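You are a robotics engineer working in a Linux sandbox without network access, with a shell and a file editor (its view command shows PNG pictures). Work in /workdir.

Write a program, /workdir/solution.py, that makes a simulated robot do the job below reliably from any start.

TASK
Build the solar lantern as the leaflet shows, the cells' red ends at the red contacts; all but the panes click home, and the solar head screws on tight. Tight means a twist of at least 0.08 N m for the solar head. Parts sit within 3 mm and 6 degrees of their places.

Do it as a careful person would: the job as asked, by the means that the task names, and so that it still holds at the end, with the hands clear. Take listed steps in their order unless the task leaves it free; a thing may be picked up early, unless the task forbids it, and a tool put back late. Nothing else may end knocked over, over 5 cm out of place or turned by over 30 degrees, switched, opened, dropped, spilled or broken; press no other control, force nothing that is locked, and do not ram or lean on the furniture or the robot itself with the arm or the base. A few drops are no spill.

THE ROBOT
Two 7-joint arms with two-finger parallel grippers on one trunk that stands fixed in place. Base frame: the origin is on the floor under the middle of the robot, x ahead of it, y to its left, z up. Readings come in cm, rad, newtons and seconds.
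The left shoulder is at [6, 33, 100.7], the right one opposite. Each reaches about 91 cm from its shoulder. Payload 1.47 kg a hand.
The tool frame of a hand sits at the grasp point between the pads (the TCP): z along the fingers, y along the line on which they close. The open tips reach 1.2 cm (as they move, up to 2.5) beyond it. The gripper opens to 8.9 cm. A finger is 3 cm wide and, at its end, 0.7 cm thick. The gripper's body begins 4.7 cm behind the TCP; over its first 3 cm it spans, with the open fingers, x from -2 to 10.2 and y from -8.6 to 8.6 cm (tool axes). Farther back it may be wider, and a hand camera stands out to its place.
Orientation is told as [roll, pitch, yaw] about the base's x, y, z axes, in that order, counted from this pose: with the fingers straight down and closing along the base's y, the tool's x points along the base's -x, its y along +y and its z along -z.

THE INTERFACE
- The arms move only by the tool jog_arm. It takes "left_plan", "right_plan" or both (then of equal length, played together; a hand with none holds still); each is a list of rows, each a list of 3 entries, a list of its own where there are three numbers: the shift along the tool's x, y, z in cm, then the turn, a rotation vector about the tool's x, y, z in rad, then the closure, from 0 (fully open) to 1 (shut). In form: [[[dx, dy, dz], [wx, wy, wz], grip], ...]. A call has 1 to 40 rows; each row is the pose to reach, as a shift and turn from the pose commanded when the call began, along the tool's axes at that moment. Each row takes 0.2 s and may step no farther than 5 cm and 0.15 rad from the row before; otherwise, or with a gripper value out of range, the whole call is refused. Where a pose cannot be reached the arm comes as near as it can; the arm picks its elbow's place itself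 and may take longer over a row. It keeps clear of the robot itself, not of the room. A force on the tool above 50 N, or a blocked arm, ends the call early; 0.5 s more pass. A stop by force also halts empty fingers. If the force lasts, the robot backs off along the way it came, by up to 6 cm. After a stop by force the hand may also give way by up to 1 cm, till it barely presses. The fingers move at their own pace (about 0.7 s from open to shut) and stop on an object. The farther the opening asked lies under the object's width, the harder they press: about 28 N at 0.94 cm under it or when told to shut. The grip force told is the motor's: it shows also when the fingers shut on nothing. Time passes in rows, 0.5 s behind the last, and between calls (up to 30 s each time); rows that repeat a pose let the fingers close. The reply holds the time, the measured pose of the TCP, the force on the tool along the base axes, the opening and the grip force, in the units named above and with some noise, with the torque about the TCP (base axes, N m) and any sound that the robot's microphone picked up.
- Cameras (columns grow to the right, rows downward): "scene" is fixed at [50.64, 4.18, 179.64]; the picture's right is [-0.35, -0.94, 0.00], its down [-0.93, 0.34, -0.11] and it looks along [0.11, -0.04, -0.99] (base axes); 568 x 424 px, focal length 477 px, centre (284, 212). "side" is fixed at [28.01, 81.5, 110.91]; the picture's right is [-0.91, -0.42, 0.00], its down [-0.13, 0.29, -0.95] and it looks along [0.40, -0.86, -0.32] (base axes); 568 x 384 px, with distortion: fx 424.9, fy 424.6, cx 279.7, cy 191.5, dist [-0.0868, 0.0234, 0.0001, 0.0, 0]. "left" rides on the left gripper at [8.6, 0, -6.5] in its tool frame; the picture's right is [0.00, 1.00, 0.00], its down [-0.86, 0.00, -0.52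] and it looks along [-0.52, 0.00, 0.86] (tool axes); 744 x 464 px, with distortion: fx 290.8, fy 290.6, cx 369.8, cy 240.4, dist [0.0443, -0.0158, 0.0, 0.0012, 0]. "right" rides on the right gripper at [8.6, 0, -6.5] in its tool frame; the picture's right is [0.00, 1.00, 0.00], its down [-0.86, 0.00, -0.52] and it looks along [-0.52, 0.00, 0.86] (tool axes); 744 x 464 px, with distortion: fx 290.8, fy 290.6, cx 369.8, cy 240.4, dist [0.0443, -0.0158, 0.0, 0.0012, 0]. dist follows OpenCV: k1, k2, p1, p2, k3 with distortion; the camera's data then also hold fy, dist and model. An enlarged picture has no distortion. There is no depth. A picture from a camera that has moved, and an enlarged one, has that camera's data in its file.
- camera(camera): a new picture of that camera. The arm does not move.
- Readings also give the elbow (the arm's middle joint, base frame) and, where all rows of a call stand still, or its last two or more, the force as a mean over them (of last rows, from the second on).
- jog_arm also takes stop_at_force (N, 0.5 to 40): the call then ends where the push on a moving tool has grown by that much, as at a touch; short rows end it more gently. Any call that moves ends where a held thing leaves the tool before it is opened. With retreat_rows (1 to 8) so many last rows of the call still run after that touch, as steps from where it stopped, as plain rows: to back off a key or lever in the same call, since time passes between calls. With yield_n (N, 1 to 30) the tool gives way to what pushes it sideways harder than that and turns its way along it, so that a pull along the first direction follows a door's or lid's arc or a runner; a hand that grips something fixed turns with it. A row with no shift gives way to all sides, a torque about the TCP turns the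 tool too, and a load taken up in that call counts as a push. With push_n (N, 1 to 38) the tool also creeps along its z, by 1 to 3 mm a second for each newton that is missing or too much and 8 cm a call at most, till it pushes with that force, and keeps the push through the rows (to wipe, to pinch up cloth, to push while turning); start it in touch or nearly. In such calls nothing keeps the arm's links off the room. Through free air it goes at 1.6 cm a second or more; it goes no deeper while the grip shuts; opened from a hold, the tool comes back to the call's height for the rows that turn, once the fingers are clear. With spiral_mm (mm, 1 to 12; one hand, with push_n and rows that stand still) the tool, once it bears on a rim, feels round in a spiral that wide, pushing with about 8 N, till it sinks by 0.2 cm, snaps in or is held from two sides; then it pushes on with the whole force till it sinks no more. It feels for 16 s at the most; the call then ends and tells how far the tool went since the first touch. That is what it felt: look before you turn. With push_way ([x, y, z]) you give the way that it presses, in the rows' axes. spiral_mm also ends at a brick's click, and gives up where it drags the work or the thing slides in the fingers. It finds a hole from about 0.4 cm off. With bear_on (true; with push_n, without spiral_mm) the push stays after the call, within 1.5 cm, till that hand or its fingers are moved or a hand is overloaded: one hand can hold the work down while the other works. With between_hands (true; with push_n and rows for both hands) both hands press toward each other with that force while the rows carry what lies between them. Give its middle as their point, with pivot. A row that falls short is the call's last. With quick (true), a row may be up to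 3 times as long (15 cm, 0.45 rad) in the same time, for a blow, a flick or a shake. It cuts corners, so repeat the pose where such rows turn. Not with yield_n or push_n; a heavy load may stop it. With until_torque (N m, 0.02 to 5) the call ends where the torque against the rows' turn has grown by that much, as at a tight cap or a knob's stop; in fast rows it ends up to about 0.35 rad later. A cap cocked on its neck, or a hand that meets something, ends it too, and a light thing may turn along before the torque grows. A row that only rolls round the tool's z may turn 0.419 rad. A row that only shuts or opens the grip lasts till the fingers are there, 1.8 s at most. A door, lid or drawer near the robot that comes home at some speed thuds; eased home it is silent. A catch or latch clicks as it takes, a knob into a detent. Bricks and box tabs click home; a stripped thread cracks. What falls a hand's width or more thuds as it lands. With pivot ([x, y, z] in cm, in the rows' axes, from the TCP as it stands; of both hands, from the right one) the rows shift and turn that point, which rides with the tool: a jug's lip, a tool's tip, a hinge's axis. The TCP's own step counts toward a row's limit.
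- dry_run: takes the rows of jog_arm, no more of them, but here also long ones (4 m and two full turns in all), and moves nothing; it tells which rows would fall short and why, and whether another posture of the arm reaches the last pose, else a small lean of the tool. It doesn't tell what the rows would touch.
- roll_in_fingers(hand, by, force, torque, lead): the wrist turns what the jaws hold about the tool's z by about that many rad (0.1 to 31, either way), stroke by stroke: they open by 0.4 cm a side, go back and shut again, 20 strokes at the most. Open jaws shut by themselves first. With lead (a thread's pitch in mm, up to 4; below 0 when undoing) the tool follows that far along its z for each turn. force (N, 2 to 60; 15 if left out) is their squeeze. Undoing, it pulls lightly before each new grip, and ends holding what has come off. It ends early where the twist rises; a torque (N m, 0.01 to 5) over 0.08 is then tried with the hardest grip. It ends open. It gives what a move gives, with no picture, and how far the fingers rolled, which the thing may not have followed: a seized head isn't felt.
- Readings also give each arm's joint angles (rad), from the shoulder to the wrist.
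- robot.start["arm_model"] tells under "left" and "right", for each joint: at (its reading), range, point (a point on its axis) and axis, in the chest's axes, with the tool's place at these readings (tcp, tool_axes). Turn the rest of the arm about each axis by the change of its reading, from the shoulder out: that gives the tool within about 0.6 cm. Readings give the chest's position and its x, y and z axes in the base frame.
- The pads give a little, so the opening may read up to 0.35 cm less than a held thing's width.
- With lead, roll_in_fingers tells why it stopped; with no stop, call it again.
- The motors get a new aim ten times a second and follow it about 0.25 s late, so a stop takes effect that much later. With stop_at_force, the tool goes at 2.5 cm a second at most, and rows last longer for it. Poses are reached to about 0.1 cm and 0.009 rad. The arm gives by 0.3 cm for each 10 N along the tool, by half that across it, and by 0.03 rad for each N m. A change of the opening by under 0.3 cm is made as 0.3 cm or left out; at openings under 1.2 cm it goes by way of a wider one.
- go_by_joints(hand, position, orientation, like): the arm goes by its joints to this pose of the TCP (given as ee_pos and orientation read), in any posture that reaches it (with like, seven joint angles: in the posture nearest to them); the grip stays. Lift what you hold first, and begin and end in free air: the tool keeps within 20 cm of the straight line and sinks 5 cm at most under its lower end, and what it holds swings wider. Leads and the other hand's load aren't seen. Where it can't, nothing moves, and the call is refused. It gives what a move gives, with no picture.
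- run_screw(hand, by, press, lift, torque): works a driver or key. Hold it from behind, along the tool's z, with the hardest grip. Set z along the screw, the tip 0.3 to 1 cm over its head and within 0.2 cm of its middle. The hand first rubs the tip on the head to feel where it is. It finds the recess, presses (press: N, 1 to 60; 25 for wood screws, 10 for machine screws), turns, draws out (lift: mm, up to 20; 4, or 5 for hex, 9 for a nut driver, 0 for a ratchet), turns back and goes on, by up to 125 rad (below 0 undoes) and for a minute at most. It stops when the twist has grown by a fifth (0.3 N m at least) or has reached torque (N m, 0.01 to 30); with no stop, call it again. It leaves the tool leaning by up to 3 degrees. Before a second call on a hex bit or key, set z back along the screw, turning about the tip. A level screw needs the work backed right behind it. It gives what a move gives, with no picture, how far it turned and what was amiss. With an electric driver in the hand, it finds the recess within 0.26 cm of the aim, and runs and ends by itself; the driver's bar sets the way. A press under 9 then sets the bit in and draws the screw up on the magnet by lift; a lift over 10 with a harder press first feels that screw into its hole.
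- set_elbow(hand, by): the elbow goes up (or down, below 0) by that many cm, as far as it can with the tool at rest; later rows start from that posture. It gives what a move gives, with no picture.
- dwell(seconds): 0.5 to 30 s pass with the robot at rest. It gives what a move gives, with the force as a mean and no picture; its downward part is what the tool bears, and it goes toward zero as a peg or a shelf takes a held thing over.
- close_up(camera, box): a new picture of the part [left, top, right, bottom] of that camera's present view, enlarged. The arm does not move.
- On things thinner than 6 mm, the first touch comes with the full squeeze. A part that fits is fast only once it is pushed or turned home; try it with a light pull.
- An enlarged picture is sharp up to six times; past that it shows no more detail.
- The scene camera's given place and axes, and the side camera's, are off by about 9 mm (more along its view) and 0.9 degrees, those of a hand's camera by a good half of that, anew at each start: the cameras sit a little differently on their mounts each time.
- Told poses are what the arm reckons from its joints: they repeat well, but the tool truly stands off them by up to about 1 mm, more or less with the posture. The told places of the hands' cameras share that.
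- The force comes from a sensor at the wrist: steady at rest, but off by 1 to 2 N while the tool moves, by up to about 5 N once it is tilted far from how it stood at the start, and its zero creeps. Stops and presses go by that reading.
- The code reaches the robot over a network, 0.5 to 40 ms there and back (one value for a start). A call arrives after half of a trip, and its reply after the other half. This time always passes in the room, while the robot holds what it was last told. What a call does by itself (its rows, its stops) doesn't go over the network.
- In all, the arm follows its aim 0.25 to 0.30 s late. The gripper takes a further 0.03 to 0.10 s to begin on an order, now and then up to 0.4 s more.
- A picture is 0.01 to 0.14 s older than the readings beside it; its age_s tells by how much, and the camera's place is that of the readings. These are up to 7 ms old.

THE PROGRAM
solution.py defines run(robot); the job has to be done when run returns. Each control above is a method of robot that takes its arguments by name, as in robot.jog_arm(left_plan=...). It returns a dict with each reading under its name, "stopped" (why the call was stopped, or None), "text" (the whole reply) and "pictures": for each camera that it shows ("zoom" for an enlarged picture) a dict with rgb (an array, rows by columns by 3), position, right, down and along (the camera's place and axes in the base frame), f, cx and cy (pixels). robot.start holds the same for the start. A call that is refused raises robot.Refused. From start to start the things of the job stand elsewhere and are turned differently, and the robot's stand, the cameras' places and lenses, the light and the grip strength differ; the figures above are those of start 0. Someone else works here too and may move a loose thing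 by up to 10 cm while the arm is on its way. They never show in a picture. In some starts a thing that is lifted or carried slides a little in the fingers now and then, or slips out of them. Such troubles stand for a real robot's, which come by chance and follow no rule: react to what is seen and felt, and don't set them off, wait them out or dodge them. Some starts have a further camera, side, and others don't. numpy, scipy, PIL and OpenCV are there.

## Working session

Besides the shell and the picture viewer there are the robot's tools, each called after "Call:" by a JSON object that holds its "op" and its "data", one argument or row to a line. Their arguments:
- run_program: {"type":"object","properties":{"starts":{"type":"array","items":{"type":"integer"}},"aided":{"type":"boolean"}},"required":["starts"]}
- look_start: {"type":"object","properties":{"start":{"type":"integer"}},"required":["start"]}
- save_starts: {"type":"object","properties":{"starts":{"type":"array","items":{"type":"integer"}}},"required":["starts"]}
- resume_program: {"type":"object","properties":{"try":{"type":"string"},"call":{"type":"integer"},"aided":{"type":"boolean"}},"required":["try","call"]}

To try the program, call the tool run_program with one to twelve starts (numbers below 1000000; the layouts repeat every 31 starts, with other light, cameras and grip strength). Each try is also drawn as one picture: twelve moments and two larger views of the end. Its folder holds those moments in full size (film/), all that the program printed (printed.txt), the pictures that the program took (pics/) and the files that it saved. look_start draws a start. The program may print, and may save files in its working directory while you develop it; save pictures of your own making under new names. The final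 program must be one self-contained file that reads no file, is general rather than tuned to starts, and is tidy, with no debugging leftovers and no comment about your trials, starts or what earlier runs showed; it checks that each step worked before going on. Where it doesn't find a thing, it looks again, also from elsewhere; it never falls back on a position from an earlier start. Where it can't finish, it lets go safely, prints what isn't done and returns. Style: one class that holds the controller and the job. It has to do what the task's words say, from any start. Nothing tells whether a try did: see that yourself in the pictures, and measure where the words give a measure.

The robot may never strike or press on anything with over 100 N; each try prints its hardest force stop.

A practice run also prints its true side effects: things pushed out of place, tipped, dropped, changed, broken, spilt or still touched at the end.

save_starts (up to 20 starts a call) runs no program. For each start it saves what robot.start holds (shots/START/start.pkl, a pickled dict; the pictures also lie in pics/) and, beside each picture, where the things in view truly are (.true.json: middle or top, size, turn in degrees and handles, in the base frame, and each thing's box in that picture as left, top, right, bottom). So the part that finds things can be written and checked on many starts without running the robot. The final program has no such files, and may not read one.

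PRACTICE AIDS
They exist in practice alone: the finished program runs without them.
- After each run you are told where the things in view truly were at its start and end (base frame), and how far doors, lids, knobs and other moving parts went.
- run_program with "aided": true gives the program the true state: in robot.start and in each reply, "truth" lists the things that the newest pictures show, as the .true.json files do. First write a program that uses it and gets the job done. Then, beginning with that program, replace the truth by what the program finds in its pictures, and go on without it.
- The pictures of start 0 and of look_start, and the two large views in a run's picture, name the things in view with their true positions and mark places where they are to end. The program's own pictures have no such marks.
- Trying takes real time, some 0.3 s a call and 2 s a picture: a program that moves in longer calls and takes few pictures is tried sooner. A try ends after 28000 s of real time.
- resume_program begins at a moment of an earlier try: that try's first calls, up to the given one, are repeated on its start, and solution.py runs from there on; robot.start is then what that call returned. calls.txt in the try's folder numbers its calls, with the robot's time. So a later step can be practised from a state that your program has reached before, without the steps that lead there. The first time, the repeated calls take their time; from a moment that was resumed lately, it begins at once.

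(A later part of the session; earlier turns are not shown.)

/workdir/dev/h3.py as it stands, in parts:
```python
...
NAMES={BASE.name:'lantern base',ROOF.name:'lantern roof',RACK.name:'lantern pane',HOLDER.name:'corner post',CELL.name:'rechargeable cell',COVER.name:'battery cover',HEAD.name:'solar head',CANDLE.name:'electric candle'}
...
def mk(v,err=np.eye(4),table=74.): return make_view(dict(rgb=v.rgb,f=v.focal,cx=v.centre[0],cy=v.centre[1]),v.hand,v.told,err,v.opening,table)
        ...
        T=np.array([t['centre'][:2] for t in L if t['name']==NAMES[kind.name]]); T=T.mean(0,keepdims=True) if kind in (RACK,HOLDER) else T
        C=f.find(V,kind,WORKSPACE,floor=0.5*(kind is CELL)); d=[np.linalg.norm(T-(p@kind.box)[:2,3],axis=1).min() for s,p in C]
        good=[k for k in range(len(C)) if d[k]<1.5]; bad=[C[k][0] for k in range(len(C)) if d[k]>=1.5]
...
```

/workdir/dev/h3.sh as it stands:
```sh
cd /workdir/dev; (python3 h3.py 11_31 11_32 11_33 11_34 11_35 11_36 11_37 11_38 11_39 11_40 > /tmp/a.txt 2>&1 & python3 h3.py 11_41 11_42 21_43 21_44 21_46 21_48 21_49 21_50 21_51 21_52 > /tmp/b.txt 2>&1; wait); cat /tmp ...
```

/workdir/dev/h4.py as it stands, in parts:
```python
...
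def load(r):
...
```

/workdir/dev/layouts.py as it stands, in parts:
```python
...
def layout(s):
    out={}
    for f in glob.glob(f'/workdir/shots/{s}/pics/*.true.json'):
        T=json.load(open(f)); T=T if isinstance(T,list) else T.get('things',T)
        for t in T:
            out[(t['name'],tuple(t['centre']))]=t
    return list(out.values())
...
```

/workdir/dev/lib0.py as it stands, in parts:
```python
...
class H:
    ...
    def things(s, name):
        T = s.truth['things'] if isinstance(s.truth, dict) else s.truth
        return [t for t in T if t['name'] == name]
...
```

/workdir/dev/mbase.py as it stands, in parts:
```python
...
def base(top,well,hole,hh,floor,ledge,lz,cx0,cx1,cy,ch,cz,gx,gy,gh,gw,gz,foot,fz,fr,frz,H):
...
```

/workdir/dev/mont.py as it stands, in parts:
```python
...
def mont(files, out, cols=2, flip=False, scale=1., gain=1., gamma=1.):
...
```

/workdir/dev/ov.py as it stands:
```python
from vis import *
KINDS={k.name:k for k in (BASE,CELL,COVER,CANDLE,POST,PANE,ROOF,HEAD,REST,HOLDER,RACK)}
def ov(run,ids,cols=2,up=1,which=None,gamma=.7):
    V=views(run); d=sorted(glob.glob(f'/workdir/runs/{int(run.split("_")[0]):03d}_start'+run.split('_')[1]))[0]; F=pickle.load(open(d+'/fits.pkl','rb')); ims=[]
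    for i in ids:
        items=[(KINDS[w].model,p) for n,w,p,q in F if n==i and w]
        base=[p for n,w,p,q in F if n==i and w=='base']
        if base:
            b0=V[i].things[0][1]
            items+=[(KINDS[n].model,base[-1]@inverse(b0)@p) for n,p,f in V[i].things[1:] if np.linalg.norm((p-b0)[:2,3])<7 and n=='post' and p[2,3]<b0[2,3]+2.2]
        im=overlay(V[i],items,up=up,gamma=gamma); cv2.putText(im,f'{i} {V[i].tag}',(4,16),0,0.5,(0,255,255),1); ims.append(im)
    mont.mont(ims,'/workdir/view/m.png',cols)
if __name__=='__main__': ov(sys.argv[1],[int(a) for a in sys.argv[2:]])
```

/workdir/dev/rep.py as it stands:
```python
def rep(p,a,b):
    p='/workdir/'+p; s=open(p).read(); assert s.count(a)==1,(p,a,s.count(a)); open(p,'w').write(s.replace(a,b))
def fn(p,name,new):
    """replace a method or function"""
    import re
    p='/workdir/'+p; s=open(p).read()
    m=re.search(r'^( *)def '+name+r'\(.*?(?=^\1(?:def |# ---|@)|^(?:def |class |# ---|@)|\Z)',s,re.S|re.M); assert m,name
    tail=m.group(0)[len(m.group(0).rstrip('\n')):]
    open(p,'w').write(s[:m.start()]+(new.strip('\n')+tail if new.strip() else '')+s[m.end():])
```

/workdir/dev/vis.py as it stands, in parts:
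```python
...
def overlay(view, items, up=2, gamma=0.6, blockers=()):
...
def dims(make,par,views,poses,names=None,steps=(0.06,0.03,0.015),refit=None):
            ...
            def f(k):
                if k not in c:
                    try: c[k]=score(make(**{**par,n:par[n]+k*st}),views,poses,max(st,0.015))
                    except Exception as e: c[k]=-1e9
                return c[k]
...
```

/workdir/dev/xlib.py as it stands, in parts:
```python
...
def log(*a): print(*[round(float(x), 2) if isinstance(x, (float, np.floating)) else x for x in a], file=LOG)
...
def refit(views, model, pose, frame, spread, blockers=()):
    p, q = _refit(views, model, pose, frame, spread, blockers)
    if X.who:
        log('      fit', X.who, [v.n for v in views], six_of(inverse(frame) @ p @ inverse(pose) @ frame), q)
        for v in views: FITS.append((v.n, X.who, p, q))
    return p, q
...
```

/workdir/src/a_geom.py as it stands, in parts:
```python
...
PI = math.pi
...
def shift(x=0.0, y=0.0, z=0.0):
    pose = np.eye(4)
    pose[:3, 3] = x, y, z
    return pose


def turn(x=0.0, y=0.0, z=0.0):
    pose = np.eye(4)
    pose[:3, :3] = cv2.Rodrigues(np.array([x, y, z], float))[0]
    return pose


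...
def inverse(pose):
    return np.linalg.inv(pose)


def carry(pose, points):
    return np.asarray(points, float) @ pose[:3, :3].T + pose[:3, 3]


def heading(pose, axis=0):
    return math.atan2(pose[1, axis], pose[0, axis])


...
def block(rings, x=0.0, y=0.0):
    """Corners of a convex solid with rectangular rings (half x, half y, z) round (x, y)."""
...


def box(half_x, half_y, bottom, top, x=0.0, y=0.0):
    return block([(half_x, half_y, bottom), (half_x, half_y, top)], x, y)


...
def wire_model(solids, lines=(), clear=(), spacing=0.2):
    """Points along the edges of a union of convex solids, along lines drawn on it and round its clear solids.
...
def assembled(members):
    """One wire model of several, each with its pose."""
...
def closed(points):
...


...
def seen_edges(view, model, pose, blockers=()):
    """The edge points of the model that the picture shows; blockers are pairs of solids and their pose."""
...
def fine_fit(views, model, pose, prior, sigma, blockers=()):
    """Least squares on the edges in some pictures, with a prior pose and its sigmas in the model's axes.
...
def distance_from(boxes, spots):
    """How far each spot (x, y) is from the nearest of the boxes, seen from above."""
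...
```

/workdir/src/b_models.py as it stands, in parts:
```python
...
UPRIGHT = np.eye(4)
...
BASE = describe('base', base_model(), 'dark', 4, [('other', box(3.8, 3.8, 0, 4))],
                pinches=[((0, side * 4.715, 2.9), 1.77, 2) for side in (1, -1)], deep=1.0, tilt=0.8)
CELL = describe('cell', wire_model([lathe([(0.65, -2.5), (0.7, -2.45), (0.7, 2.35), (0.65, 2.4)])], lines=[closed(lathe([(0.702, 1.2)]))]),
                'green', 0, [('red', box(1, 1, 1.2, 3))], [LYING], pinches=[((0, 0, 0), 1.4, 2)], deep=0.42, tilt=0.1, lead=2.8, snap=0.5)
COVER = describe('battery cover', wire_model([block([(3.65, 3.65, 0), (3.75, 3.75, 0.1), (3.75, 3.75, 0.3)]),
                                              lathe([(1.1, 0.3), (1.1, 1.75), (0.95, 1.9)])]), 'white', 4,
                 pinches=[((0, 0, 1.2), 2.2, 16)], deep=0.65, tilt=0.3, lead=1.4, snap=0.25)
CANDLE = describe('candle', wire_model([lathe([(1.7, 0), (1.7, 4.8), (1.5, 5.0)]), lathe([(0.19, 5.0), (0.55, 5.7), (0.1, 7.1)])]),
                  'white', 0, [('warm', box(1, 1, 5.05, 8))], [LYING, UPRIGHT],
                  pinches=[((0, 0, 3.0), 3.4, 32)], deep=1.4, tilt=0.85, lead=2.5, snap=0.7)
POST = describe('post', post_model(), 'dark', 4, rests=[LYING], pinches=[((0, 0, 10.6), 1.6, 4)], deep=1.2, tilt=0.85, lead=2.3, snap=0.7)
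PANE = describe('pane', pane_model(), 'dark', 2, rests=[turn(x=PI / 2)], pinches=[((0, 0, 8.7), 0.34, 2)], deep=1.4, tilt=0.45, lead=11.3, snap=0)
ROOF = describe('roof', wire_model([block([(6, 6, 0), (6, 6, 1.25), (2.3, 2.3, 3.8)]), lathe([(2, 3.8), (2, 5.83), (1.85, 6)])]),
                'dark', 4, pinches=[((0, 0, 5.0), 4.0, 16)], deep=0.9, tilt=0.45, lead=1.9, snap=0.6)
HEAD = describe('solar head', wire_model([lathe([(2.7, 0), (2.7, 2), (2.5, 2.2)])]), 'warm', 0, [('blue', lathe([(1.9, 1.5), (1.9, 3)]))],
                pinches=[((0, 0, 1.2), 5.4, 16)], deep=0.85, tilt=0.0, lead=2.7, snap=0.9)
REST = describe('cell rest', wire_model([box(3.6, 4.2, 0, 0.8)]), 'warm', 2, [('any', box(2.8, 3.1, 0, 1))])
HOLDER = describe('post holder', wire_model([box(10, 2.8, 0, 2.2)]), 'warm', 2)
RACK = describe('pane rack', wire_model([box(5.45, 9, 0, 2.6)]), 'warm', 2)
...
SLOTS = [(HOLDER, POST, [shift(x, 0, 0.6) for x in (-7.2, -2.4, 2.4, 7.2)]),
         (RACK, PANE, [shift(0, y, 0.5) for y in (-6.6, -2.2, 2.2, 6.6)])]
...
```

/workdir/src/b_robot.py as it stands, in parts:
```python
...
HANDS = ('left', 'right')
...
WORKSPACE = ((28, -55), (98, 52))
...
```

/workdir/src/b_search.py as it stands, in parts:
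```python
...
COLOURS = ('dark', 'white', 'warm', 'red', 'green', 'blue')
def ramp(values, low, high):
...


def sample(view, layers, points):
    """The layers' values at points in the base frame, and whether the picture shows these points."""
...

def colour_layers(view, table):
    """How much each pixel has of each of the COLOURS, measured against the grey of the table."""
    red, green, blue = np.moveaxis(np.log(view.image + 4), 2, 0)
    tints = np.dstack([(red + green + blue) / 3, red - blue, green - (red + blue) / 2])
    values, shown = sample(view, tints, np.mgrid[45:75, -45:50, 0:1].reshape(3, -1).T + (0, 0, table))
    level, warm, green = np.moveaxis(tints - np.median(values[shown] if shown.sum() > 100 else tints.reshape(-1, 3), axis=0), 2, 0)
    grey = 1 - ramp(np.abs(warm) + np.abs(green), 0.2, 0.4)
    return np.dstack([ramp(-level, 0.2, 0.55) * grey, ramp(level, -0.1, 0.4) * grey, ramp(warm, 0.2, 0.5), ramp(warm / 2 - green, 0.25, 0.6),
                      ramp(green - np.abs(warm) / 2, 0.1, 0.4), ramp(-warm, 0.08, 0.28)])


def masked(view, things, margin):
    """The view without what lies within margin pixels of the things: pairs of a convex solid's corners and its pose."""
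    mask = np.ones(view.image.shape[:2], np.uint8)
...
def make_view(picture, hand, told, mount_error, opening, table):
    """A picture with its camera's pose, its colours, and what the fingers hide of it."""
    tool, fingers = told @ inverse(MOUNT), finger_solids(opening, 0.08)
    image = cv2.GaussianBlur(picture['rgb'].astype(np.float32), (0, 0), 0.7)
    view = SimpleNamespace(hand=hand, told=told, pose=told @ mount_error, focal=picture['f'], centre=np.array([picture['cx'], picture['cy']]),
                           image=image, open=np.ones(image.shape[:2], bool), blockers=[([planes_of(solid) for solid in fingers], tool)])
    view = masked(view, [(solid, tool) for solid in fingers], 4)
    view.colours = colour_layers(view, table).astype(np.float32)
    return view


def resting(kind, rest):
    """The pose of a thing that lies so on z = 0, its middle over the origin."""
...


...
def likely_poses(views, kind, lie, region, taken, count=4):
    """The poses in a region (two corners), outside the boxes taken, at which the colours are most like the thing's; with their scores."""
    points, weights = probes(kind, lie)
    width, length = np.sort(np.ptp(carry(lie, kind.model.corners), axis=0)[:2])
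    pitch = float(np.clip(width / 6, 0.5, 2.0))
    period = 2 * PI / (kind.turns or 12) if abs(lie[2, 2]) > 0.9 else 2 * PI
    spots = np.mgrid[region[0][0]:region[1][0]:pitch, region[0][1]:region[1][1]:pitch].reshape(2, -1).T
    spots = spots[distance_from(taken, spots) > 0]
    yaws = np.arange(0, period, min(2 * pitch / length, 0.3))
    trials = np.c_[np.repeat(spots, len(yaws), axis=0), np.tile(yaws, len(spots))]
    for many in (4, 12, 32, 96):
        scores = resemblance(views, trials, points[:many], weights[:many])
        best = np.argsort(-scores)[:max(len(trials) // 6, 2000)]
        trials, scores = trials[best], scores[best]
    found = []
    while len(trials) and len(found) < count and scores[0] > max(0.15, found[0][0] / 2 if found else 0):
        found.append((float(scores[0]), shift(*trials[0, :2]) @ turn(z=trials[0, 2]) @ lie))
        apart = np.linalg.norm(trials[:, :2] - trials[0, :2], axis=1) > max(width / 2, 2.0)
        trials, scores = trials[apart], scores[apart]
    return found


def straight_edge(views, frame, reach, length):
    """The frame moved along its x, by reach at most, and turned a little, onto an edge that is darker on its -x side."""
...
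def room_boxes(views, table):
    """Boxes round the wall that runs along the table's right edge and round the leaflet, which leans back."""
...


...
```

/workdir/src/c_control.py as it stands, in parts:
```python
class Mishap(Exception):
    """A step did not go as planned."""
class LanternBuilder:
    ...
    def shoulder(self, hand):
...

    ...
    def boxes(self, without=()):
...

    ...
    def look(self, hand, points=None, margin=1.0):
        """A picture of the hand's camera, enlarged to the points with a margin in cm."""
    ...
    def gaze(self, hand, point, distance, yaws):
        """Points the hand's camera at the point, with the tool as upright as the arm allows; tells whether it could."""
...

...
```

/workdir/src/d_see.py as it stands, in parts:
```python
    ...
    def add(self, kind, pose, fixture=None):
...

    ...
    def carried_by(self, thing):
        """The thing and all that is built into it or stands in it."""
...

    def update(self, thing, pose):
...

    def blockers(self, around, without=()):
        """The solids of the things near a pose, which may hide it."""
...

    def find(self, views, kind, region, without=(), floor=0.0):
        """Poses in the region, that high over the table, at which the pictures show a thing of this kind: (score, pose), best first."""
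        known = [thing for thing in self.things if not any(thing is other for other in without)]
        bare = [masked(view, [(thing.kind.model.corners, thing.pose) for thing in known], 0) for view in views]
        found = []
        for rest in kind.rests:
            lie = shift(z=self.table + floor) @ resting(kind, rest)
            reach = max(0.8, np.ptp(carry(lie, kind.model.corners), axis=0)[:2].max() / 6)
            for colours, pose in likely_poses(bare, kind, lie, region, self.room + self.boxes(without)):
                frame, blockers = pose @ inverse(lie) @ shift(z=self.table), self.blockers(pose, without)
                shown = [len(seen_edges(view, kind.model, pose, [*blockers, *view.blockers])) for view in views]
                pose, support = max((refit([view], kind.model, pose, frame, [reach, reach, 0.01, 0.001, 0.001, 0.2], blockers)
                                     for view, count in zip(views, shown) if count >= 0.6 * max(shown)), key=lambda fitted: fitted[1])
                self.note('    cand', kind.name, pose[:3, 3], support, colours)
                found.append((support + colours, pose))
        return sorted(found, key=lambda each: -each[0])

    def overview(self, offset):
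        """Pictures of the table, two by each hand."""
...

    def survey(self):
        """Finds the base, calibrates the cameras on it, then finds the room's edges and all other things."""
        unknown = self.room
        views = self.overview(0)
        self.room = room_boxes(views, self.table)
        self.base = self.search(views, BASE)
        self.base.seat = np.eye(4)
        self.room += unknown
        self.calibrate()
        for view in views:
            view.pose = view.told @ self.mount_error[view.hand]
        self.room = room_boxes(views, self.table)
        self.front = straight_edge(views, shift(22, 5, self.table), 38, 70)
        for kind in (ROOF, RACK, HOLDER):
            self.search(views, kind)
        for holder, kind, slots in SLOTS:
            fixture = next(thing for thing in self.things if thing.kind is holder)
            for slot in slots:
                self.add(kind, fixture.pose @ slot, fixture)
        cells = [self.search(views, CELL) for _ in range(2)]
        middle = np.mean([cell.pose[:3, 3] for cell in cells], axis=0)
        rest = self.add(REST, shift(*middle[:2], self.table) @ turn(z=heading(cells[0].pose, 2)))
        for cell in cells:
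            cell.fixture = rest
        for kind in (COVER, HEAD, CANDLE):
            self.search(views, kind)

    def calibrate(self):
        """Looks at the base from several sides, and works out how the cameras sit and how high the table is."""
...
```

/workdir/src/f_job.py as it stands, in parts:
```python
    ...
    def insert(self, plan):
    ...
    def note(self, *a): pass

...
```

View /workdir/view/m.png

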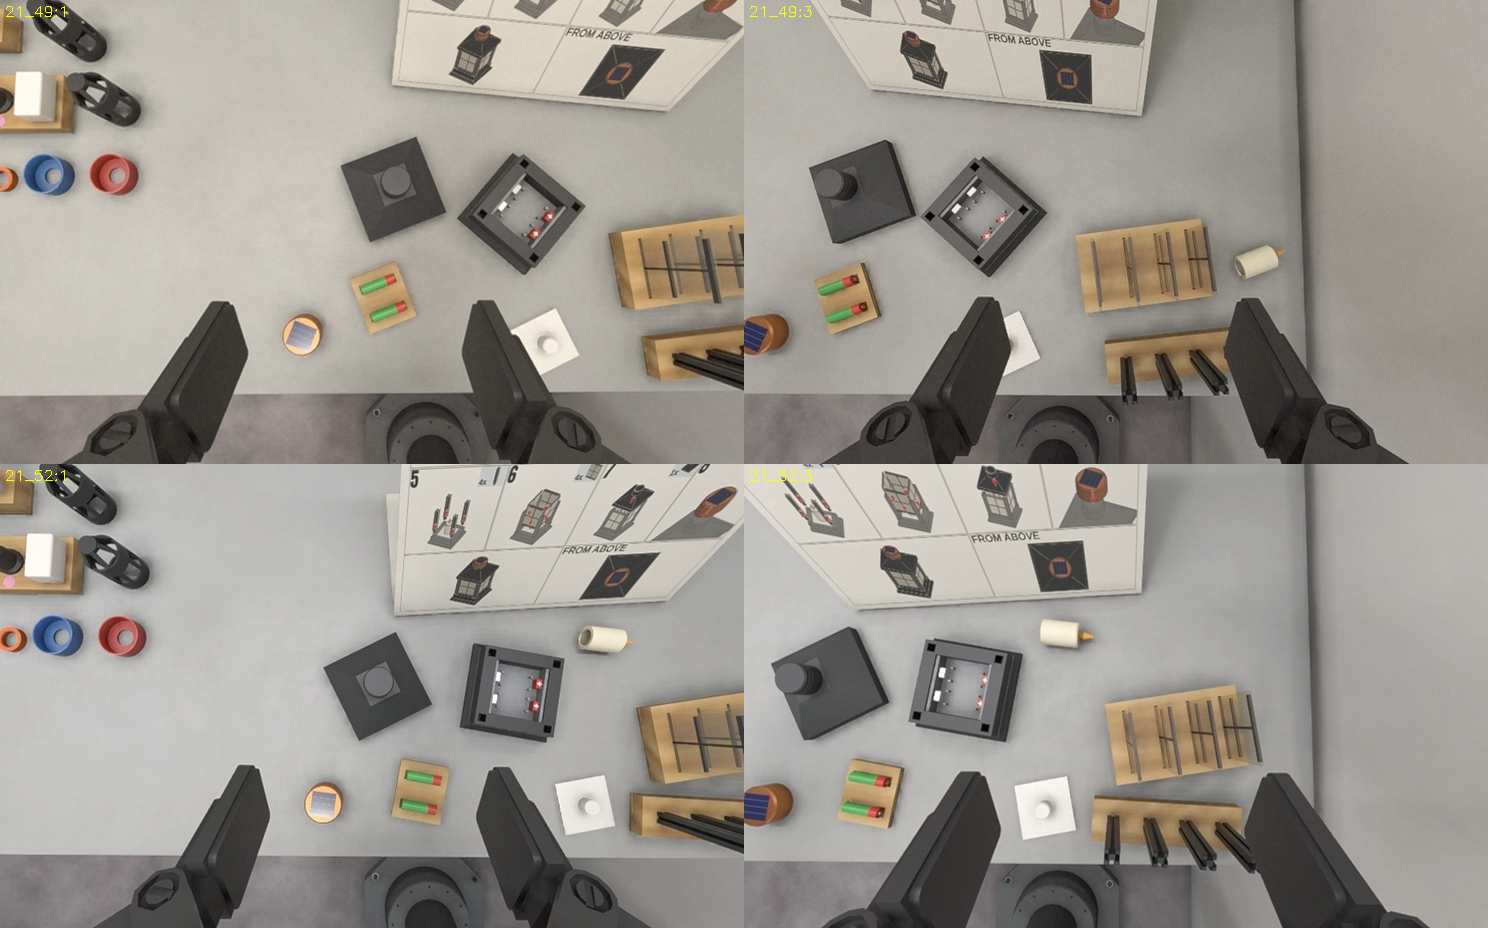

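```bash
cd /workdir/dev && cat > h6.py <<'EOF'
from h4 import *
F.note=lambda s,*a: print(*[round(x,2) if isinstance(x,float) else x for x in a])
for r,kind in (('21_49',BASE),('11_31',BASE),('21_52',CANDLE),('11_41',RACK)):
    A,err=load(r); V=[mk(v,err[v.hand] if kind is not BASE else np.eye(4)) for v in A[:4]]; f=F(st); f.room=room_boxes([mk(v) for v in A[:4]],74.)
    L=layout(int(r[3:])%31); t=[t for t in L if t['name']==NAMES[kind.name]]; print(r,np.mean([x['centre'] for x in t],0),t[0]['yaw'],'room dist',distance_from(f.room,np.array([t[0]['centre'][:2]])))
    lie=shift(z=74)@resting(kind,kind.rests[0])
    print([(round(s,2),p[:2,3],round(np.degrees(heading(p@inverse(lie))))) for s,p in likely_poses(V,kind,lie,WORKSPACE,f.room)])
    print([round(np.degrees(heading(p))) for s,p in f.find(V,kind,WORKSPACE)][:1])
EOF
python3 h6.py
```

```text
21_49 [75.6 -1.6 75.8] -131.0 room dist [16.053]
[(0.36, array([76., -1.]), 17), (0.31, array([ 62., -43.]), 86), (0.28, array([ 54., -11.]), 0), (0.25, array([80.,  7.]), 69)]
    cand base [75.647 -2.72  73.999] 0.41 0.36
    cand base [ 64.82  -44.175  74.   ] 0.18 0.31
    cand base [ 53.808 -11.091  74.   ] 0.14 0.28
    cand base [80.311  8.013 73.999] 0.27 0.25
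[33]
11_31 [79.  -4.8 75.8] 166.0 room dist [11.638]
[(0.36, array([28.,  1.]), 69), (0.35, array([78., -3.]), 52), (0.29, array([52.,  5.]), 34), (0.29, array([54., -3.]), 0)]
    cand base [27.67   1.635 73.999] 0.47 0.36
    cand base [78.306 -3.881 74.   ] 0.46 0.35
    cand base [52.384  9.088 74.   ] 0.06 0.29
    cand base [54.967 -1.813 74.   ] 0.12 0.29
[53]
21_52 [ 81.6 -14.   75.7] -96.0 room dist [4.493]
[(0.39, array([62.192, 19.404]), -122), (0.39, array([ 59.716, -39.549]), 37), (0.38, array([ 62.121, -38.835]), 146), (0.37, array([ 78.456, -34.408]), 165)]
    cand candle [62.712 17.995 75.7  ] 0.39 0.39
    cand candle [ 59.087 -38.659  75.7  ] 0.36 0.39
    cand candle [ 61.208 -38.127  75.7  ] 0.39 0.38
    cand candle [ 79.449 -34.574  75.7  ] 0.28 0.37
    cand candle [ 64.453 -30.063  74.   ] 0.43 0.3
    cand candle [ 69.099 -29.502  74.   ] 0.49 0.3
    cand candle [ 66.059 -32.234  74.   ] 0.5 0.3
    cand candle [ 57.045 -26.814  74.   ] 0.54 0.3
[1]
11_41 [ 61.175 -30.5    79.6  ] -9.0 room dist [13.231]
[(0.75, array([ 60.7  , -31.383]), 173), (0.55, array([ 62.517, -25.933]), 0)]
    cand pane rack [ 60.87  -32.351  73.997] 0.8 0.75
    cand pane rack [ 61.615 -27.604  74.   ] 0.71 0.55
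[171]
```

```bash
cd /workdir && python3 - <<'EOF'
import sys; sys.path.insert(0,'dev')
from rep import *
P='src/b_search.py'
fn(P,'colour_layers','''
def colour_layers(view, table):
    """How much each pixel has of each of the COLOURS, measured against the grey of the table round it."""
    red, green, blue = np.moveaxis(np.log(view.image + 4), 2, 0)
    tints = np.dstack([(red + green + blue) / 3, red - blue, green - (red + blue) / 2])
    values, shown = sample(view, tints, np.mgrid[45:75, -45:50, 0:1].reshape(3, -1).T + (0, 0, table))
    level, warm, green = np.moveaxis(tints - np.median(values[shown] if shown.sum() > 100 else tints.reshape(-1, 3), axis=0), 2, 0)
    grey = 1 - ramp(np.abs(warm) + np.abs(green), 0.2, 0.4)
    plain = np.where((np.abs(level) < 0.35) & (grey > 0.9), level, 0)[::8, ::8]
    level = level - cv2.resize(ndimage.median_filter(plain, 21), level.shape[::-1])
    return np.dstack([ramp(-level, 0.2, 0.55) * grey, ramp(level, -0.05, 0.35) * grey, ramp(warm, 0.2, 0.5), ramp(warm / 2 - green, 0.25, 0.6),
                      ramp(green - np.abs(warm) / 2, 0.1, 0.4), ramp(-warm, 0.08, 0.28)]).astype(np.float32)
''')
rep(P,"colour_layers(view, table).astype(np.float32)","colour_layers(view, table)")
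rep(P,"np.clip(width / 6, 0.5, 2.0)","np.clip(width / 7, 0.5, 1.0)")
P='src/d_see.py'
rep(P,'''                shown = [len(seen_edges(view, kind.model, pose, [*blockers, *view.blockers])) for view in views]
                pose, support = max((refit([view], kind.model, pose, frame, [reach, reach, 0.01, 0.001, 0.001, 0.2], blockers)
                                     for view, count in zip(views, shown) if count >= 0.6 * max(shown)), key=lambda fitted: fitted[1])
''','''                pose, support = refit(views, kind.model, pose, frame, [1.0, 1.0, 0.01, 0.001, 0.001, 0.2], blockers)
''')
rep(P,"            reach = max(0.8, np.ptp(carry(lie, kind.model.corners), axis=0)[:2].max() / 6)\n","")
rep('dev/h3.py',"C=f.find(V,kind,WORKSPACE,floor=0.5*(kind is CELL));","C=sorted([c for W in ([[v] for v in V] if kind is BASE else [V]) for c in f.find(W,kind,WORKSPACE,floor=0.5*(kind is CELL))],key=lambda c:-c[0]);")
EOF
bash dev/h3.sh | sed 's/(0\.[0-4])//g; s/0\.00/-/g'
```

```text
11_31 base 1.40/0.74(0.9) roof 1.60/- rack 1.47/0.54 lder 1.27/1.09(0.5) cell 1.42/- cell 1.29/- over 1.24/- head 1.38/- ndle 1.33/0.59 30s
11_32 base 0.96/0.74(1.3) roof 1.61/0.68 rack 1.66/0.69 lder 1.59/1.38 cell 1.65/- cell 1.50/- over 1.58/- head 1.19/- ndle 1.41/0.66 33s
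11_33 base 1.56/1.31(0.5) roof 1.48/- rack 1.64/0.69 lder 1.52/1.31 cell 1.61/- cell 1.32/0.95 over 1.36/0.57 head 1.15/- ndle 1.34/0.80 32s
11_34 base 1.49/0.70(0.7) roof 1.48/0.69 rack 1.61/0.83 lder 1.49/1.23 cell 1.45/- cell 1.38/- over 1.23/- head 1.21/- ndle 1.12/0.61 29s
11_35 base 1.47/0.60(0.7) roof 1.60/0.62 rack 1.62/1.06 lder 1.70/1.25 cell 1.64/- cell 1.58/- over 1.35/- head 1.54/- ndle 1.41/0.60 26s
11_36 base 1.47/0.58 roof 1.53/- rack 1.70/0.61 lder 1.55/1.41 cell 1.73/- cell 1.61/- over 1.48/- head 1.31/- ndle 1.37/0.71 25s
11_37 base 1.47/0.68(0.6) roof 1.62/0.68 rack 1.52/0.87 lder 1.62/1.41 cell 1.46/- cell 1.45/- over 1.53/- head 1.26/- ndle 1.43/0.49 28s
11_38 base 1.38/0.65(0.9) roof 1.53/0.67 rack 1.57/0.93 lder 1.65/1.46 cell 1.54/- cell 1.49/- over 1.52/- head 1.18/- ndle 1.24/0.68 29s
11_39 base 1.41/0.65(0.7) roof 1.57/0.66 rack 1.70/0.86 lder 1.53/1.51 cell 1.64/- cell 1.60/- over 1.55/- head 1.35/- ndle 1.43/0.55 33s
11_40 base 1.48/0.79 roof 1.72/0.68 rack 1.80/1.22(0.5) lder 1.54/1.49 cell 1.65/- cell 1.55/- over 1.52/0.57 head 1.35/- ndle 1.52/0.59 35s
11_41 base 1.48/0.66 roof 1.68/0.68 rack 1.79/0.55 lder 1.47/1.40 cell 1.68/- cell 1.54/- over 1.68/- head 1.41/- ndle 1.42/0.62 28s
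11_42 base 1.53/0.65(0.8) roof 1.70/- rack 1.76/1.02 lder 1.56/1.22 cell 1.72/0.92 cell 1.64/0.92 over 1.57/- head 1.33/- ndle 1.25/0.76 33s
21_43 base 1.52/0.68(0.8) roof 1.36/0.70 rack 1.60/0.99 lder 1.43/1.24 cell 1.53/- cell 1.49/- over 1.01/0.45 head 1.20/- ndle 1.38/0.54 29s
21_44 base 1.34/0.78 roof 1.37/0.63(0.5) rack 1.33/0.65 lder 1.45/1.13 cell 1.21/-(0.5) cell 1.20/- over 1.31/- head 1.09/- ndle 1.18/0.62 26s
21_46 base 1.40/0.65(0.7) roof 1.66/0.74 rack 1.76/1.08 lder 1.73/1.29 cell 1.70/- cell 1.69/- over 1.58/- head 1.26/- ndle 1.35/0.76 28s
21_48 base 1.37/0.59 roof 1.63/0.70 rack 1.60/0.83 lder 1.29/1.43(1.3) cell 1.66/- cell 1.57/- over 1.21/0.53 head 1.39/- ndle 1.31/0.59 24s
21_49 base 1.38/1.07(1.5) roof 1.54/- rack 1.70/0.97 lder 1.55/1.23 cell 1.58/- cell 1.55/- over 1.35/- head 1.21/- ndle 1.32/0.71 28s
21_50 base 1.51/0.63 roof 1.42/0.70 rack 1.56/1.06(0.5) lder 1.62/1.19 cell 1.55/- cell 1.49/- over 1.23/- head 1.28/- ndle 1.36/0.76 33s
21_51 base 1.48/0.82 roof 1.45/0.69 rack 1.46/0.68 lder 1.42/1.42 cell 1.42/- cell 1.28/- over 1.54/- head 1.51/- ndle 1.38/0.55 32s
21_52 base 1.39/0.66 roof 1.35/- rack 1.45/0.80 post holder MISSED [2.1 1.8] cell 1.40/- cell 1.32/- over 1.18/0.46 head 1.22/- ndle 1.23/0.79 35s
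```

```bash
cd /workdir/dev && cat > h7.py <<'EOF'
from h4 import *
FULL={h.name:assembled([(h.model,np.eye(4))]+[(k.model,s) for s in slots]) for h,k,slots in SLOTS}
for r in sys.argv[1:]:
    A,err=load(r); V=[mk(v,err[v.hand]) for v in A[:4]]; f=F(st); f.room=room_boxes(V,74.); L=layout(int(r[3:])%31); out=[]
    for kind in (RACK,HOLDER):
        T=np.mean([t['centre'][:2] for t in L if t['name']==NAMES[kind.name]],0)
        lie=shift(z=74)@resting(kind,kind.rests[0])
        bare=[masked(v,[(t.kind.model.corners,t.pose) for t in f.things],0) for v in V]
        C=likely_poses(bare,kind,lie,WORKSPACE,f.room+f.boxes())
        out.append(f'| {kind.name[-4:]} c{np.linalg.norm(C[0][1][:2,3]-T):.1f}')
        for M in (kind.model,FULL[kind.name]):
            R_=sorted([(q+s,np.linalg.norm(p[:2,3]-T),p) for s,p0 in C for p,q in [refit(V,M,p0,p0,[2,1,.01,.001,.001,.15] if kind is HOLDER else [1,2,.01,.001,.001,.15],f.blockers(p0))]],key=lambda e:-e[0])
            out.append(f'{R_[0][0]:.2f}({R_[0][1]:.1f})/{max([e[0] for e in R_ if e[1]>1],default=0):.2f}')
        t=f.add(kind,R_[0][2])
        if kind is RACK:
            for s in SLOTS[1][2]: f.add(PANE,t.pose@s,t)
    print(r,*out,flush=True)
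EOF
(python3 h7.py 11_31 11_32 11_33 11_34 11_35 11_36 11_37 11_38 11_39 11_40 > /tmp/a.txt 2>&1 & python3 h7.py 11_41 11_42 21_43 21_44 21_46 21_48 21_49 21_50 21_51 21_52 > /tmp/b.txt 2>&1; wait); cat /tmp/a.txt /tmp/b.txt
```

```text
11_31 | rack c0.4 1.44(0.3)/0.51 1.47(0.2)/0.55 | lder c0.9 1.27(0.5)/1.10 1.34(0.2)/1.17
11_32 | rack c0.9 1.66(0.3)/0.68 1.55(0.1)/0.76 | lder c3.3 1.58(0.2)/1.37 1.52(0.3)/1.37
11_33 | rack c1.1 1.64(0.4)/0.72 1.57(0.2)/0.68 | lder c2.6 1.62(0.3)/1.09 1.44(0.3)/1.27
11_34 | rack c0.6 1.56(0.5)/0.69 1.56(0.0)/0.73 | lder c0.3 1.50(0.1)/1.25 1.53(0.2)/1.24
11_35 | rack c0.8 1.62(0.4)/1.06 1.52(0.1)/0.71 | lder c1.1 1.71(0.1)/1.26 1.64(0.1)/1.22
11_36 | rack c0.7 1.70(0.3)/0.65 1.55(0.1)/0.60 | lder c2.9 1.56(0.0)/1.41 1.44(0.0)/1.32
11_37 | rack c0.6 1.53(0.3)/0.86 1.48(0.1)/0.74 | lder c3.6 1.63(0.2)/1.41 1.59(0.2)/1.38
11_38 | rack c0.7 1.56(0.2)/0.92 1.48(0.0)/0.74 | lder c2.9 1.66(0.2)/1.44 1.57(0.1)/1.39
11_39 | rack c0.4 1.70(0.2)/0.86 1.50(0.2)/0.88 | lder c3.1 1.54(0.1)/1.51 1.48(0.1)/1.38
11_40 | rack c0.4 1.80(0.5)/1.22 1.58(0.2)/0.84 | lder c2.3 1.73(0.2)/1.29 1.64(0.2)/1.26
11_41 | rack c0.5 1.76(0.3)/0.55 1.57(0.0)/0.59 | lder c1.8 1.64(0.1)/1.24 1.60(0.1)/1.23
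11_42 | rack c0.8 1.76(0.2)/0.94 1.48(0.2)/1.01 | lder c2.8 1.51(0.1)/1.10 1.45(0.1)/1.18
21_43 | rack c0.6 1.61(0.3)/0.79 1.56(0.0)/0.83 | lder c3.2 1.44(0.1)/1.27 1.46(0.1)/1.33
21_44 | rack c1.0 1.35(0.4)/0.70 1.45(0.3)/0.72 | lder c0.3 1.45(0.3)/1.13 1.56(0.2)/1.27
21_46 | rack c0.4 1.76(0.3)/1.08 1.53(0.2)/0.67 | lder c0.6 1.74(0.1)/1.36 1.64(0.1)/1.27
21_48 | rack c0.6 1.59(0.2)/0.81 1.49(0.1)/0.76 | lder c2.3 1.38(2.4)/1.38 1.57(0.1)/1.18
21_49 | rack c0.5 1.71(0.2)/0.97 1.50(0.0)/0.94 | lder c1.2 1.55(0.1)/1.19 1.56(0.0)/1.23
21_50 | rack c0.5 1.55(0.6)/1.06 1.43(0.2)/0.70 | lder c1.2 1.64(0.3)/1.20 1.54(0.2)/1.22
21_51 | rack c0.8 1.47(0.3)/0.67 1.52(0.1)/0.67 | lder c1.2 1.62(0.1)/1.22 1.61(0.1)/1.24
21_52 | rack c0.2 1.45(0.4)/0.90 1.45(0.1)/0.85 | lder c3.0 1.37(0.2)/1.17 1.32(0.2)/1.27
```

```bash
cd /workdir && python3 - <<'EOF'
import sys; sys.path.insert(0,'dev')
from rep import *
P='src/d_see.py'
fn(P,'add','''
    def add(self, kind, pose=UPRIGHT, fixture=None):
        slot = None if fixture is None else inverse(fixture.pose) @ pose
        self.things.append(Thing(kind, pose, fixture=fixture, home=(fixture, slot)))
        return self.things[-1]
''')
fn(P,'blockers','''
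    def others(self, without):
        return [thing for thing in self.things if thing not in without]

    def blockers(self, around, without=()):
        """The solids of the things near a pose, which may hide it."""
        return [(thing.kind.model.solids, thing.pose) for thing in self.others(without) if np.linalg.norm((thing.pose - around)[:2, 3]) < 22]

    def model_of(self, thing):
        return assembled([(member.kind.model, inverse(thing.pose) @ member.pose) for member in self.carried_by(thing)])
''')
fn(P,'find','''
    def find(self, views, thing, region, floor=0.0):
        """Where in the region, that high over the table, the pictures may show a thing: scores and poses, the best first."""
        kind, members, model = thing.kind, self.carried_by(thing), self.model_of(thing)
        bare = [masked(view, [(other.kind.model.corners, other.pose) for other in self.others(members)], 0) for view in views]
        found = []
        for rest in kind.rests:
            lie = shift(z=self.table + floor) @ resting(kind, rest)
            reach = np.maximum(np.ptp(carry(lie, kind.model.corners), axis=0)[:2] / 8, 1.0)
            for colours, pose in likely_poses(bare, kind, lie, region, self.room + self.boxes(members)):
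                frame = pose @ inverse(lie) @ shift(z=self.table)
                pose, support = refit(views, model, pose, frame, [*reach, 0.01, 0.001, 0.001, 0.2], self.blockers(pose, members))
                self.note('    cand', kind.name, pose[:3, 3], support, colours)
                found.append((support + colours, pose))
        return sorted(found, key=lambda each: -each[0])

    def peer(self, point, yaws):
        """A picture of the table round a point, by the nearer hand that is free; as a list, empty if none can be had."""
        for hand in sorted(HANDS, key=lambda hand: abs(point[1] - self.shoulder(hand)[1])) if self.load is None else ():
            with contextlib.suppress(Mishap):
                if self.gaze(hand, np.r_[point[:2], self.table], 36, yaws):
                    return [self.look(hand)]
        return []

    def locate(self, views, thing, region, floor=0.0):
        """Puts a thing where the pictures show it, after a closer look if they leave a doubt; tells whether it was found."""
        found = self.find(views, thing, region, floor)
        sure = found[:1] if found and found[0][0] > 0.3 + max([0.8] + [score for score, _ in found[1:]]) else []
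        for score, pose in found[:3]:
            if not sure and score > 0.6:
                point = (pose @ thing.kind.box)[:2, 3]
                close = self.peer(point, (PI, 2.2, -2.2))
                sure = [each for each in self.find(close, thing, (point - 5, point + 5), floor) if each[0] > 1.0] if close else []
        if sure:
            pose, turns = sure[0][1], thing.kind.turns if sure[0][1][2, 2] > 0.9 else 0
            alike = [pose @ turn(z=2 * PI * k / turns) for k in range(turns)] or [pose]
            self.update(thing, min(alike, key=lambda each: np.abs(each - thing.pose)[:3, :3].sum()))
        return bool(sure)
''')
fn(P,'search','''
    def search(self, views, kind, floor=0.0):
        """Finds a new thing, with what stands in it, in the pictures of the table, taking more of them from elsewhere if need be."""
        thing = self.add(kind)
        for slot in kind.slots:
            self.add(kind.holds, slot, thing)
        for offset in (None, 12, -6):
            if offset is not None:
                views += self.overview(offset)
            if any(self.locate(some, thing, WORKSPACE, floor) for some in ([[view] for view in views[:-5:-1]] if kind is BASE else [views[-4:]])):
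                return thing
        raise Mishap(f'the {kind.name} is not to be seen')
''')
fn(P,'survey','''
    def survey(self):
        """Finds the base, calibrates the cameras on it, then finds the room's edges and all other things."""
        self.things, self.base, self.room = [], None, self.room[:1]
        views = self.overview(0)
        self.room += room_boxes(views, self.table)
        self.base = self.search(views, BASE)
        self.base.seat = np.eye(4)
        self.calibrate()
        for view in views:
            view.pose = view.told @ self.mount_error[view.hand]
        self.room[1:] = room_boxes(views, self.table)
        self.front = straight_edge(views, shift(22, 5, self.table), 38, 70)
        for kind in (ROOF, RACK, HOLDER):
            self.search(views, kind)
        cells = [self.search(views, CELL, 0.5) for _ in range(2)]
        middle = np.mean([cell.pose[:3, 3] for cell in cells], axis=0)
        rest = self.add(REST, shift(*middle[:2], self.table) @ turn(z=heading(cells[0].pose, 2)))
        for cell in cells:
            cell.fixture, cell.home = rest, (rest, inverse(rest.pose) @ cell.pose)
        for kind in (COVER, HEAD, CANDLE):
            self.search(views, kind)
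        del self.room[0]
''')
EOF
grep -n "room" src/*.py
```

```text
src/b_robot.py:62:            room = carry(pose, point)[2] - table - 0.25 - slope * (width / 2 + 1.1)
src/b_robot.py:63:            room = room if kind in (POST, PANE, CANDLE) else min(room, kind.deep)
src/b_robot.py:64:            if slope < 0.4 and room > 0.2:
src/b_robot.py:65:                along, deep = unit(down - closing * (closing @ down)), min(kind.deep, room)
src/b_robot.py:68:                share = min(1.0, room / (deep * math.cos(tilt) + 1.6 * abs(math.sin(tilt))))
src/b_search.py:157:def room_boxes(views, table):
src/c_control.py:22:        self.room = [cuboid((25, 110), (-70, 70), (0, self.table + 15))]
src/c_control.py:87:                roomy = 0.62 < angles[3] < 2.9 and 0.2 < angles[5] < 2.7 and abs(angles[4]) < 2.0 and abs(angles[6]) < 2.9
src/c_control.py:88:                return angles if roomy else None
src/c_control.py:101:        """Boxes round the room, the things on the table and the other arm, be it parked or where it is."""
src/c_control.py:104:        return np.array([*self.room, *self.body(other, angles, WIDEST)[1], *self.boxes(without)])
src/d_see.py:41:            for colours, pose in likely_poses(bare, kind, lie, region, self.room + self.boxes(members)):
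src/d_see.py:96:        """Finds the base, calibrates the cameras on it, then finds the room's edges and all other things."""
src/d_see.py:97:        self.things, self.base, self.room = [], None, self.room[:1]
src/d_see.py:99:        self.room += room_boxes(views, self.table)
src/d_see.py:105:        self.room[1:] = room_boxes(views, self.table)
src/d_see.py:116:        del self.room[0]
src/e_plan.py:57:        fixed = np.array(self.room + self.boxes([*small, *self.lantern()]))
src/e_plan.py:75:        """Lists of poses in which a thing may be laid aside, one list for each spot, the roomiest and handiest first."""
src/e_plan.py:78:        boxes = [*self.room, *self.boxes([thing]), *keep_clear]
```

```bash
cd /workdir/dev && grep -h "fit pane rack" ../runs/021_start*/log.txt | awk '{print $NF}' | tr '\n' ' '; grep "fit pane rack" ../runs/021_start48/log.txt | cut -c1-100; cat > h8.py <<'EOF'
from ov import *
r=sys.argv[1]; V=views(r); d=glob.glob(f'/workdir/runs/{int(r.split("_")[0]):03d}_start'+r.split('_')[1])[0]; F=pickle.load(open(d+'/fits.pkl','rb')); ims=[]
for n,w,p,q in [f for f in F if f[1]=='pane rack'][:4]:
    T=V[n].things; k=[i for i,t in enumerate(T) if t[0]=='pane rack'][0]
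    M=assembled([(RACK.model,np.eye(4))]+[(PANE.model,inverse(T[k][1])@t[1]) for t in T if t[2]==k])
    ims.append(overlay(V[n],[(M,p)],up=1))
mont.mont(ims,'/workdir/view/m.png',2)
EOF
sed -i 's/^FLIPPED.*//' /dev/null; python3 h8.py 21_48
```

```text
0.48 0.5 0.52 0.73 0.49 0.58 0.55 0.8 0.43 0.46 0.46 0.52 0.75 0.45 0.5 0.51 0.73       fit pane rack [52] [ 0.05 -0.    0.03 -0.    0.   -0.  ] 0.43
      fit pane rack [54] [-0.02 -0.17  0.04 -0.01  0.   -0.  ] 0.46
      fit pane rack [60] [0.04 0.03 0.13 0.   0.   0.  ] 0.46
      fit pane rack [66] [-0.15 -0.09 -0.13 -0.   -0.    0.01] 0.52
      fit pane rack [72] [-0.01  0.03 -0.11  0.    0.   -0.  ] 0.75sed: couldn't edit /dev/null: not a regular file
```

View /workdir/view/m.png

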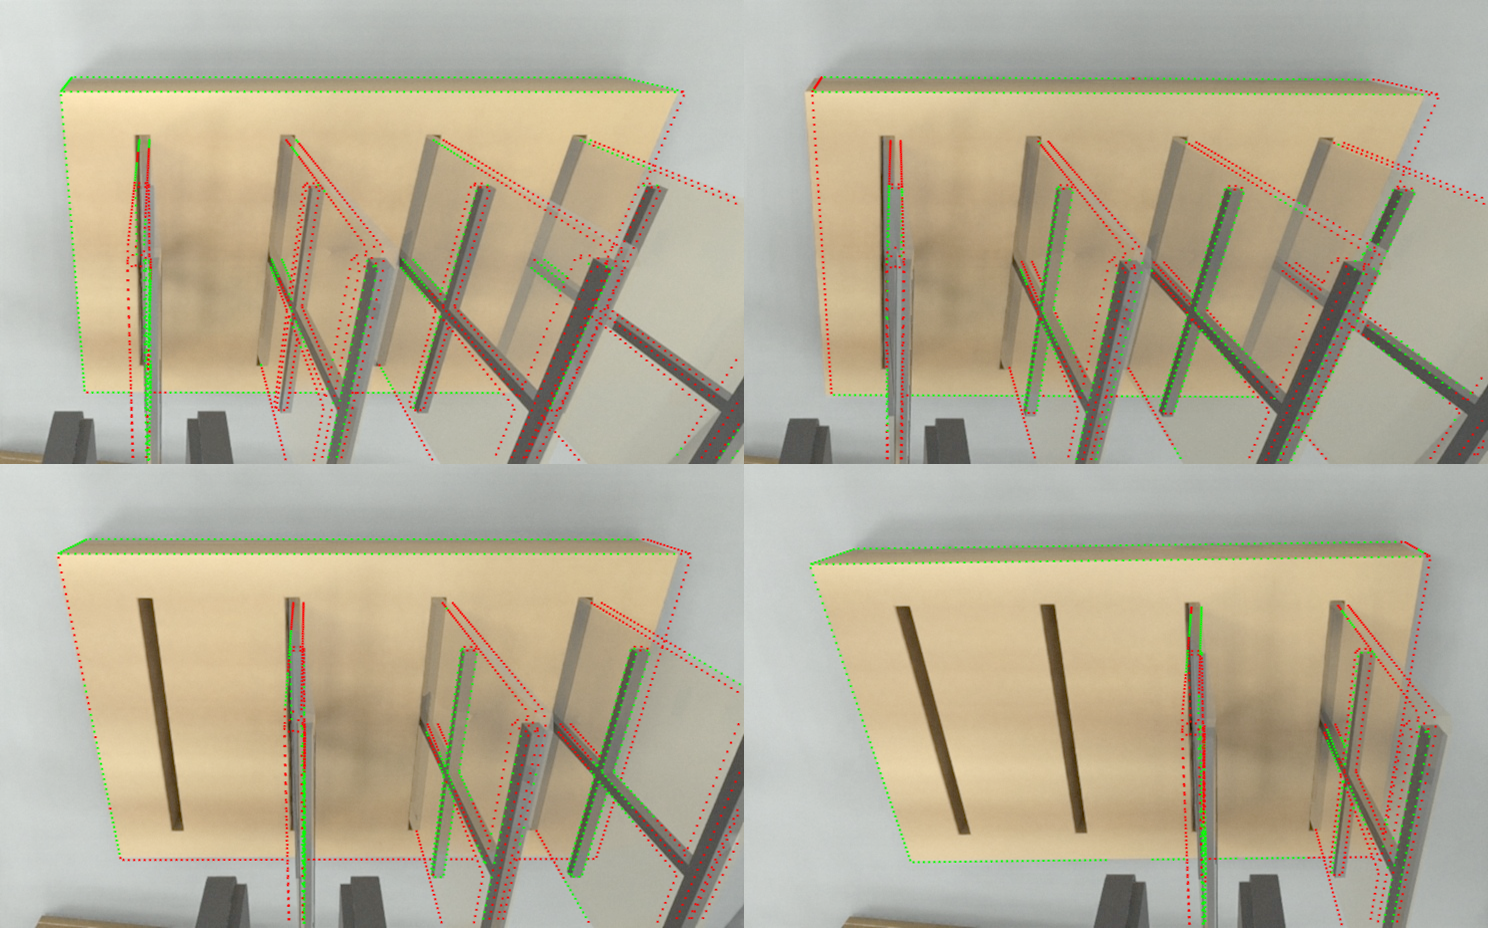

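```bash
cd /workdir/dev && cat > h9.py <<'EOF'
from ov import *
def rack(hx,hy,h,sx,sy,p): return wire_model([box(hx,hy,0,h)],lines=[closed(block([(sx,sy,h+.002)],0,k*p)) for k in (-1.5,-.5,.5,1.5)])
def holder(hx,hy,h,s,p): return wire_model([box(hx,hy,0,h)],lines=[closed(block([(s,s,h+.002)],k*p,0)) for k in (-1.5,-.5,.5,1.5)])
VV=[];PP=[];V2=[];P2=[]
for r in ('21_43','21_46','21_48','21_51'):
    V=views(r); d=glob.glob(f'/workdir/runs/{int(r.split("_")[0]):03d}_start'+r.split('_')[1])[0]; F=pickle.load(open(d+'/fits.pkl','rb'))
    for n,w,p,q in [f for f in F if f[1]=='pane rack'][-3:]:
        T=V[n].things; k=[i for i,t in enumerate(T) if t[0]=='pane rack'][0]
        V[n].blockers+=[(PANE.model.solids,t[1]) for t in T if t[2]==k]; VV.append(V[n]); PP.append(p)
    for v in V[12:]:
        T=v.things; k=[i for i,t in enumerate(T) if t[0]=='post holder'][0]
        if len(seen_edges(v,HOLDER.model,T[k][1],v.blockers))>120: v.blockers+=[(POST.model.solids,t[1]) for t in T if t[2]==k]; V2.append(v); P2.append(T[k][1])
sig=[.3,.3,.003,.0005,.0005,.02]
par=dict(hx=5.45,hy=8.8,h=2.6,sx=4.25,sy=.22,p=4.4); M=rack(**par)
for i in range(len(PP)): PP[i][2,3]=74.02
PP=[refit([v],M,p,p,[.5,.5,.003,.0005,.0005,.03])[0] for v,p in zip(VV,PP)]
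par=dims(rack,par,VV,PP,refit=sig,steps=(.06,.04,.02)); M=rack(**par); print([round(fine_fit([v],M,p,p,sig)[1],2) for v,p in zip(VV,PP)])
print(len(V2)); par=dict(hx=10,hy=2.8,h=2.2,s=.56,p=4.8); M=holder(**par)
P2=[refit([v],M,p,p,[.5,.5,.003,.0005,.0005,.03])[0] for v,p in zip(V2,P2)]
par=dims(holder,par,V2,P2,refit=sig,steps=(.06,.04,.02)); M=holder(**par); print([round(fine_fit([v],M,p,p,sig)[1],2) for v,p in zip(V2,P2)])
EOF
python3 h9.py
```

```text
{'hx': 5.45, 'hy': 8.92, 'h': 2.6, 'sx': 4.25, 'sy': 0.22, 'p': 4.4}
{'hx': 5.45, 'hy': 8.92, 'h': 2.56, 'sx': 4.25, 'sy': 0.22, 'p': 4.4}
{'hx': 5.45, 'hy': 8.92, 'h': 2.54, 'sx': 4.23, 'sy': 0.22, 'p': 4.38}
[0.94, 0.96, 1.0, 0.96, 0.93, 0.93, 0.62, 0.7, 0.86, 0.63, 0.55, 0.5]
172
{'hx': 10.0, 'hy': 2.8, 'h': 2.2, 's': 0.56, 'p': 4.8}
{'hx': 10.0, 'hy': 2.8, 'h': 2.2, 's': 0.56, 'p': 4.8}
{'hx': 10.0, 'hy': 2.8, 'h': 2.2, 's': 0.58, 'p': 4.8}
[0.99, 0.98, 0.96, 1.0, 0.86, 0.81, 1.0, 0.77, 0.91, 0.93, 0.94, 0.97, 0.97, 0.97, 0.98, 0.97, 0.92, 0.94, 0.91, 0.63, 0.98, 1.0, 0.98, 1.0, 0.88, 0.99, 1.0, 0.99, 1.0, 0.99, 1.0, 0.97, 0.99, 0.99, 0.99, 1.0, 0.98, 0.98, 0.99, 0.97, 0.97, 0.98, 0.98, 0.97, 1.0, 1.0, 0.95, 0.97, 0.97, 0.97, 0.97, 0.98, 0.98, 0.96, 0.99, 0.99, 0.99, 0.99, 0.62, 0.92, 0.97, 0.97, 0.98, 0.98, 0.99, 0.98, 1.0, 0.99, 0.99, 0.98, 0.95, 0.98, 0.98, 0.94, 0.98, 0.96, 0.97, 0.98, 0.87, 0.98, 0.83, 0.95, 0.97, 0.87, 0.97, 0.87, 0.96, 0.97, 0.67, 0.95, 0.71, 0.97, 0.77, 0.97, 0.96, 0.96, 0.7, 0.96, 0.71, 0.97, 0.74, 0.96, 0.97, 0.73, 0.97, 0.88, 0.96, 0.87, 0.96, 0.9, 0.96, 0.77, 0.98, 0.8, 0.97, 0.97, 0.96, 0.66, 0.96, 0.72, 0.96, 0.82, 0.97, 0.95, 0.96, 0.96, 0.94, 0.98, 0.94, 0.93, 0.93, 0.81, 0.85, 0.9, 1.0, 0.99, 0.98, 0.99, 0.99, 0.99, 0.99, 1.0, 0.99, 0.98, 0.97, 0.92, 0.96, 0.99, 0.89, 0.99, 0.93, 0.88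, 0.97, 0.84, 0.97, 0.82, 0.99, 0.83, 0.98, 0.85, 0.97, 0.96, 0.97, 0.95, 0.97, 0.95, 0.95, 0.94, 0.93, 0.94, 0.94, 0.95]
```

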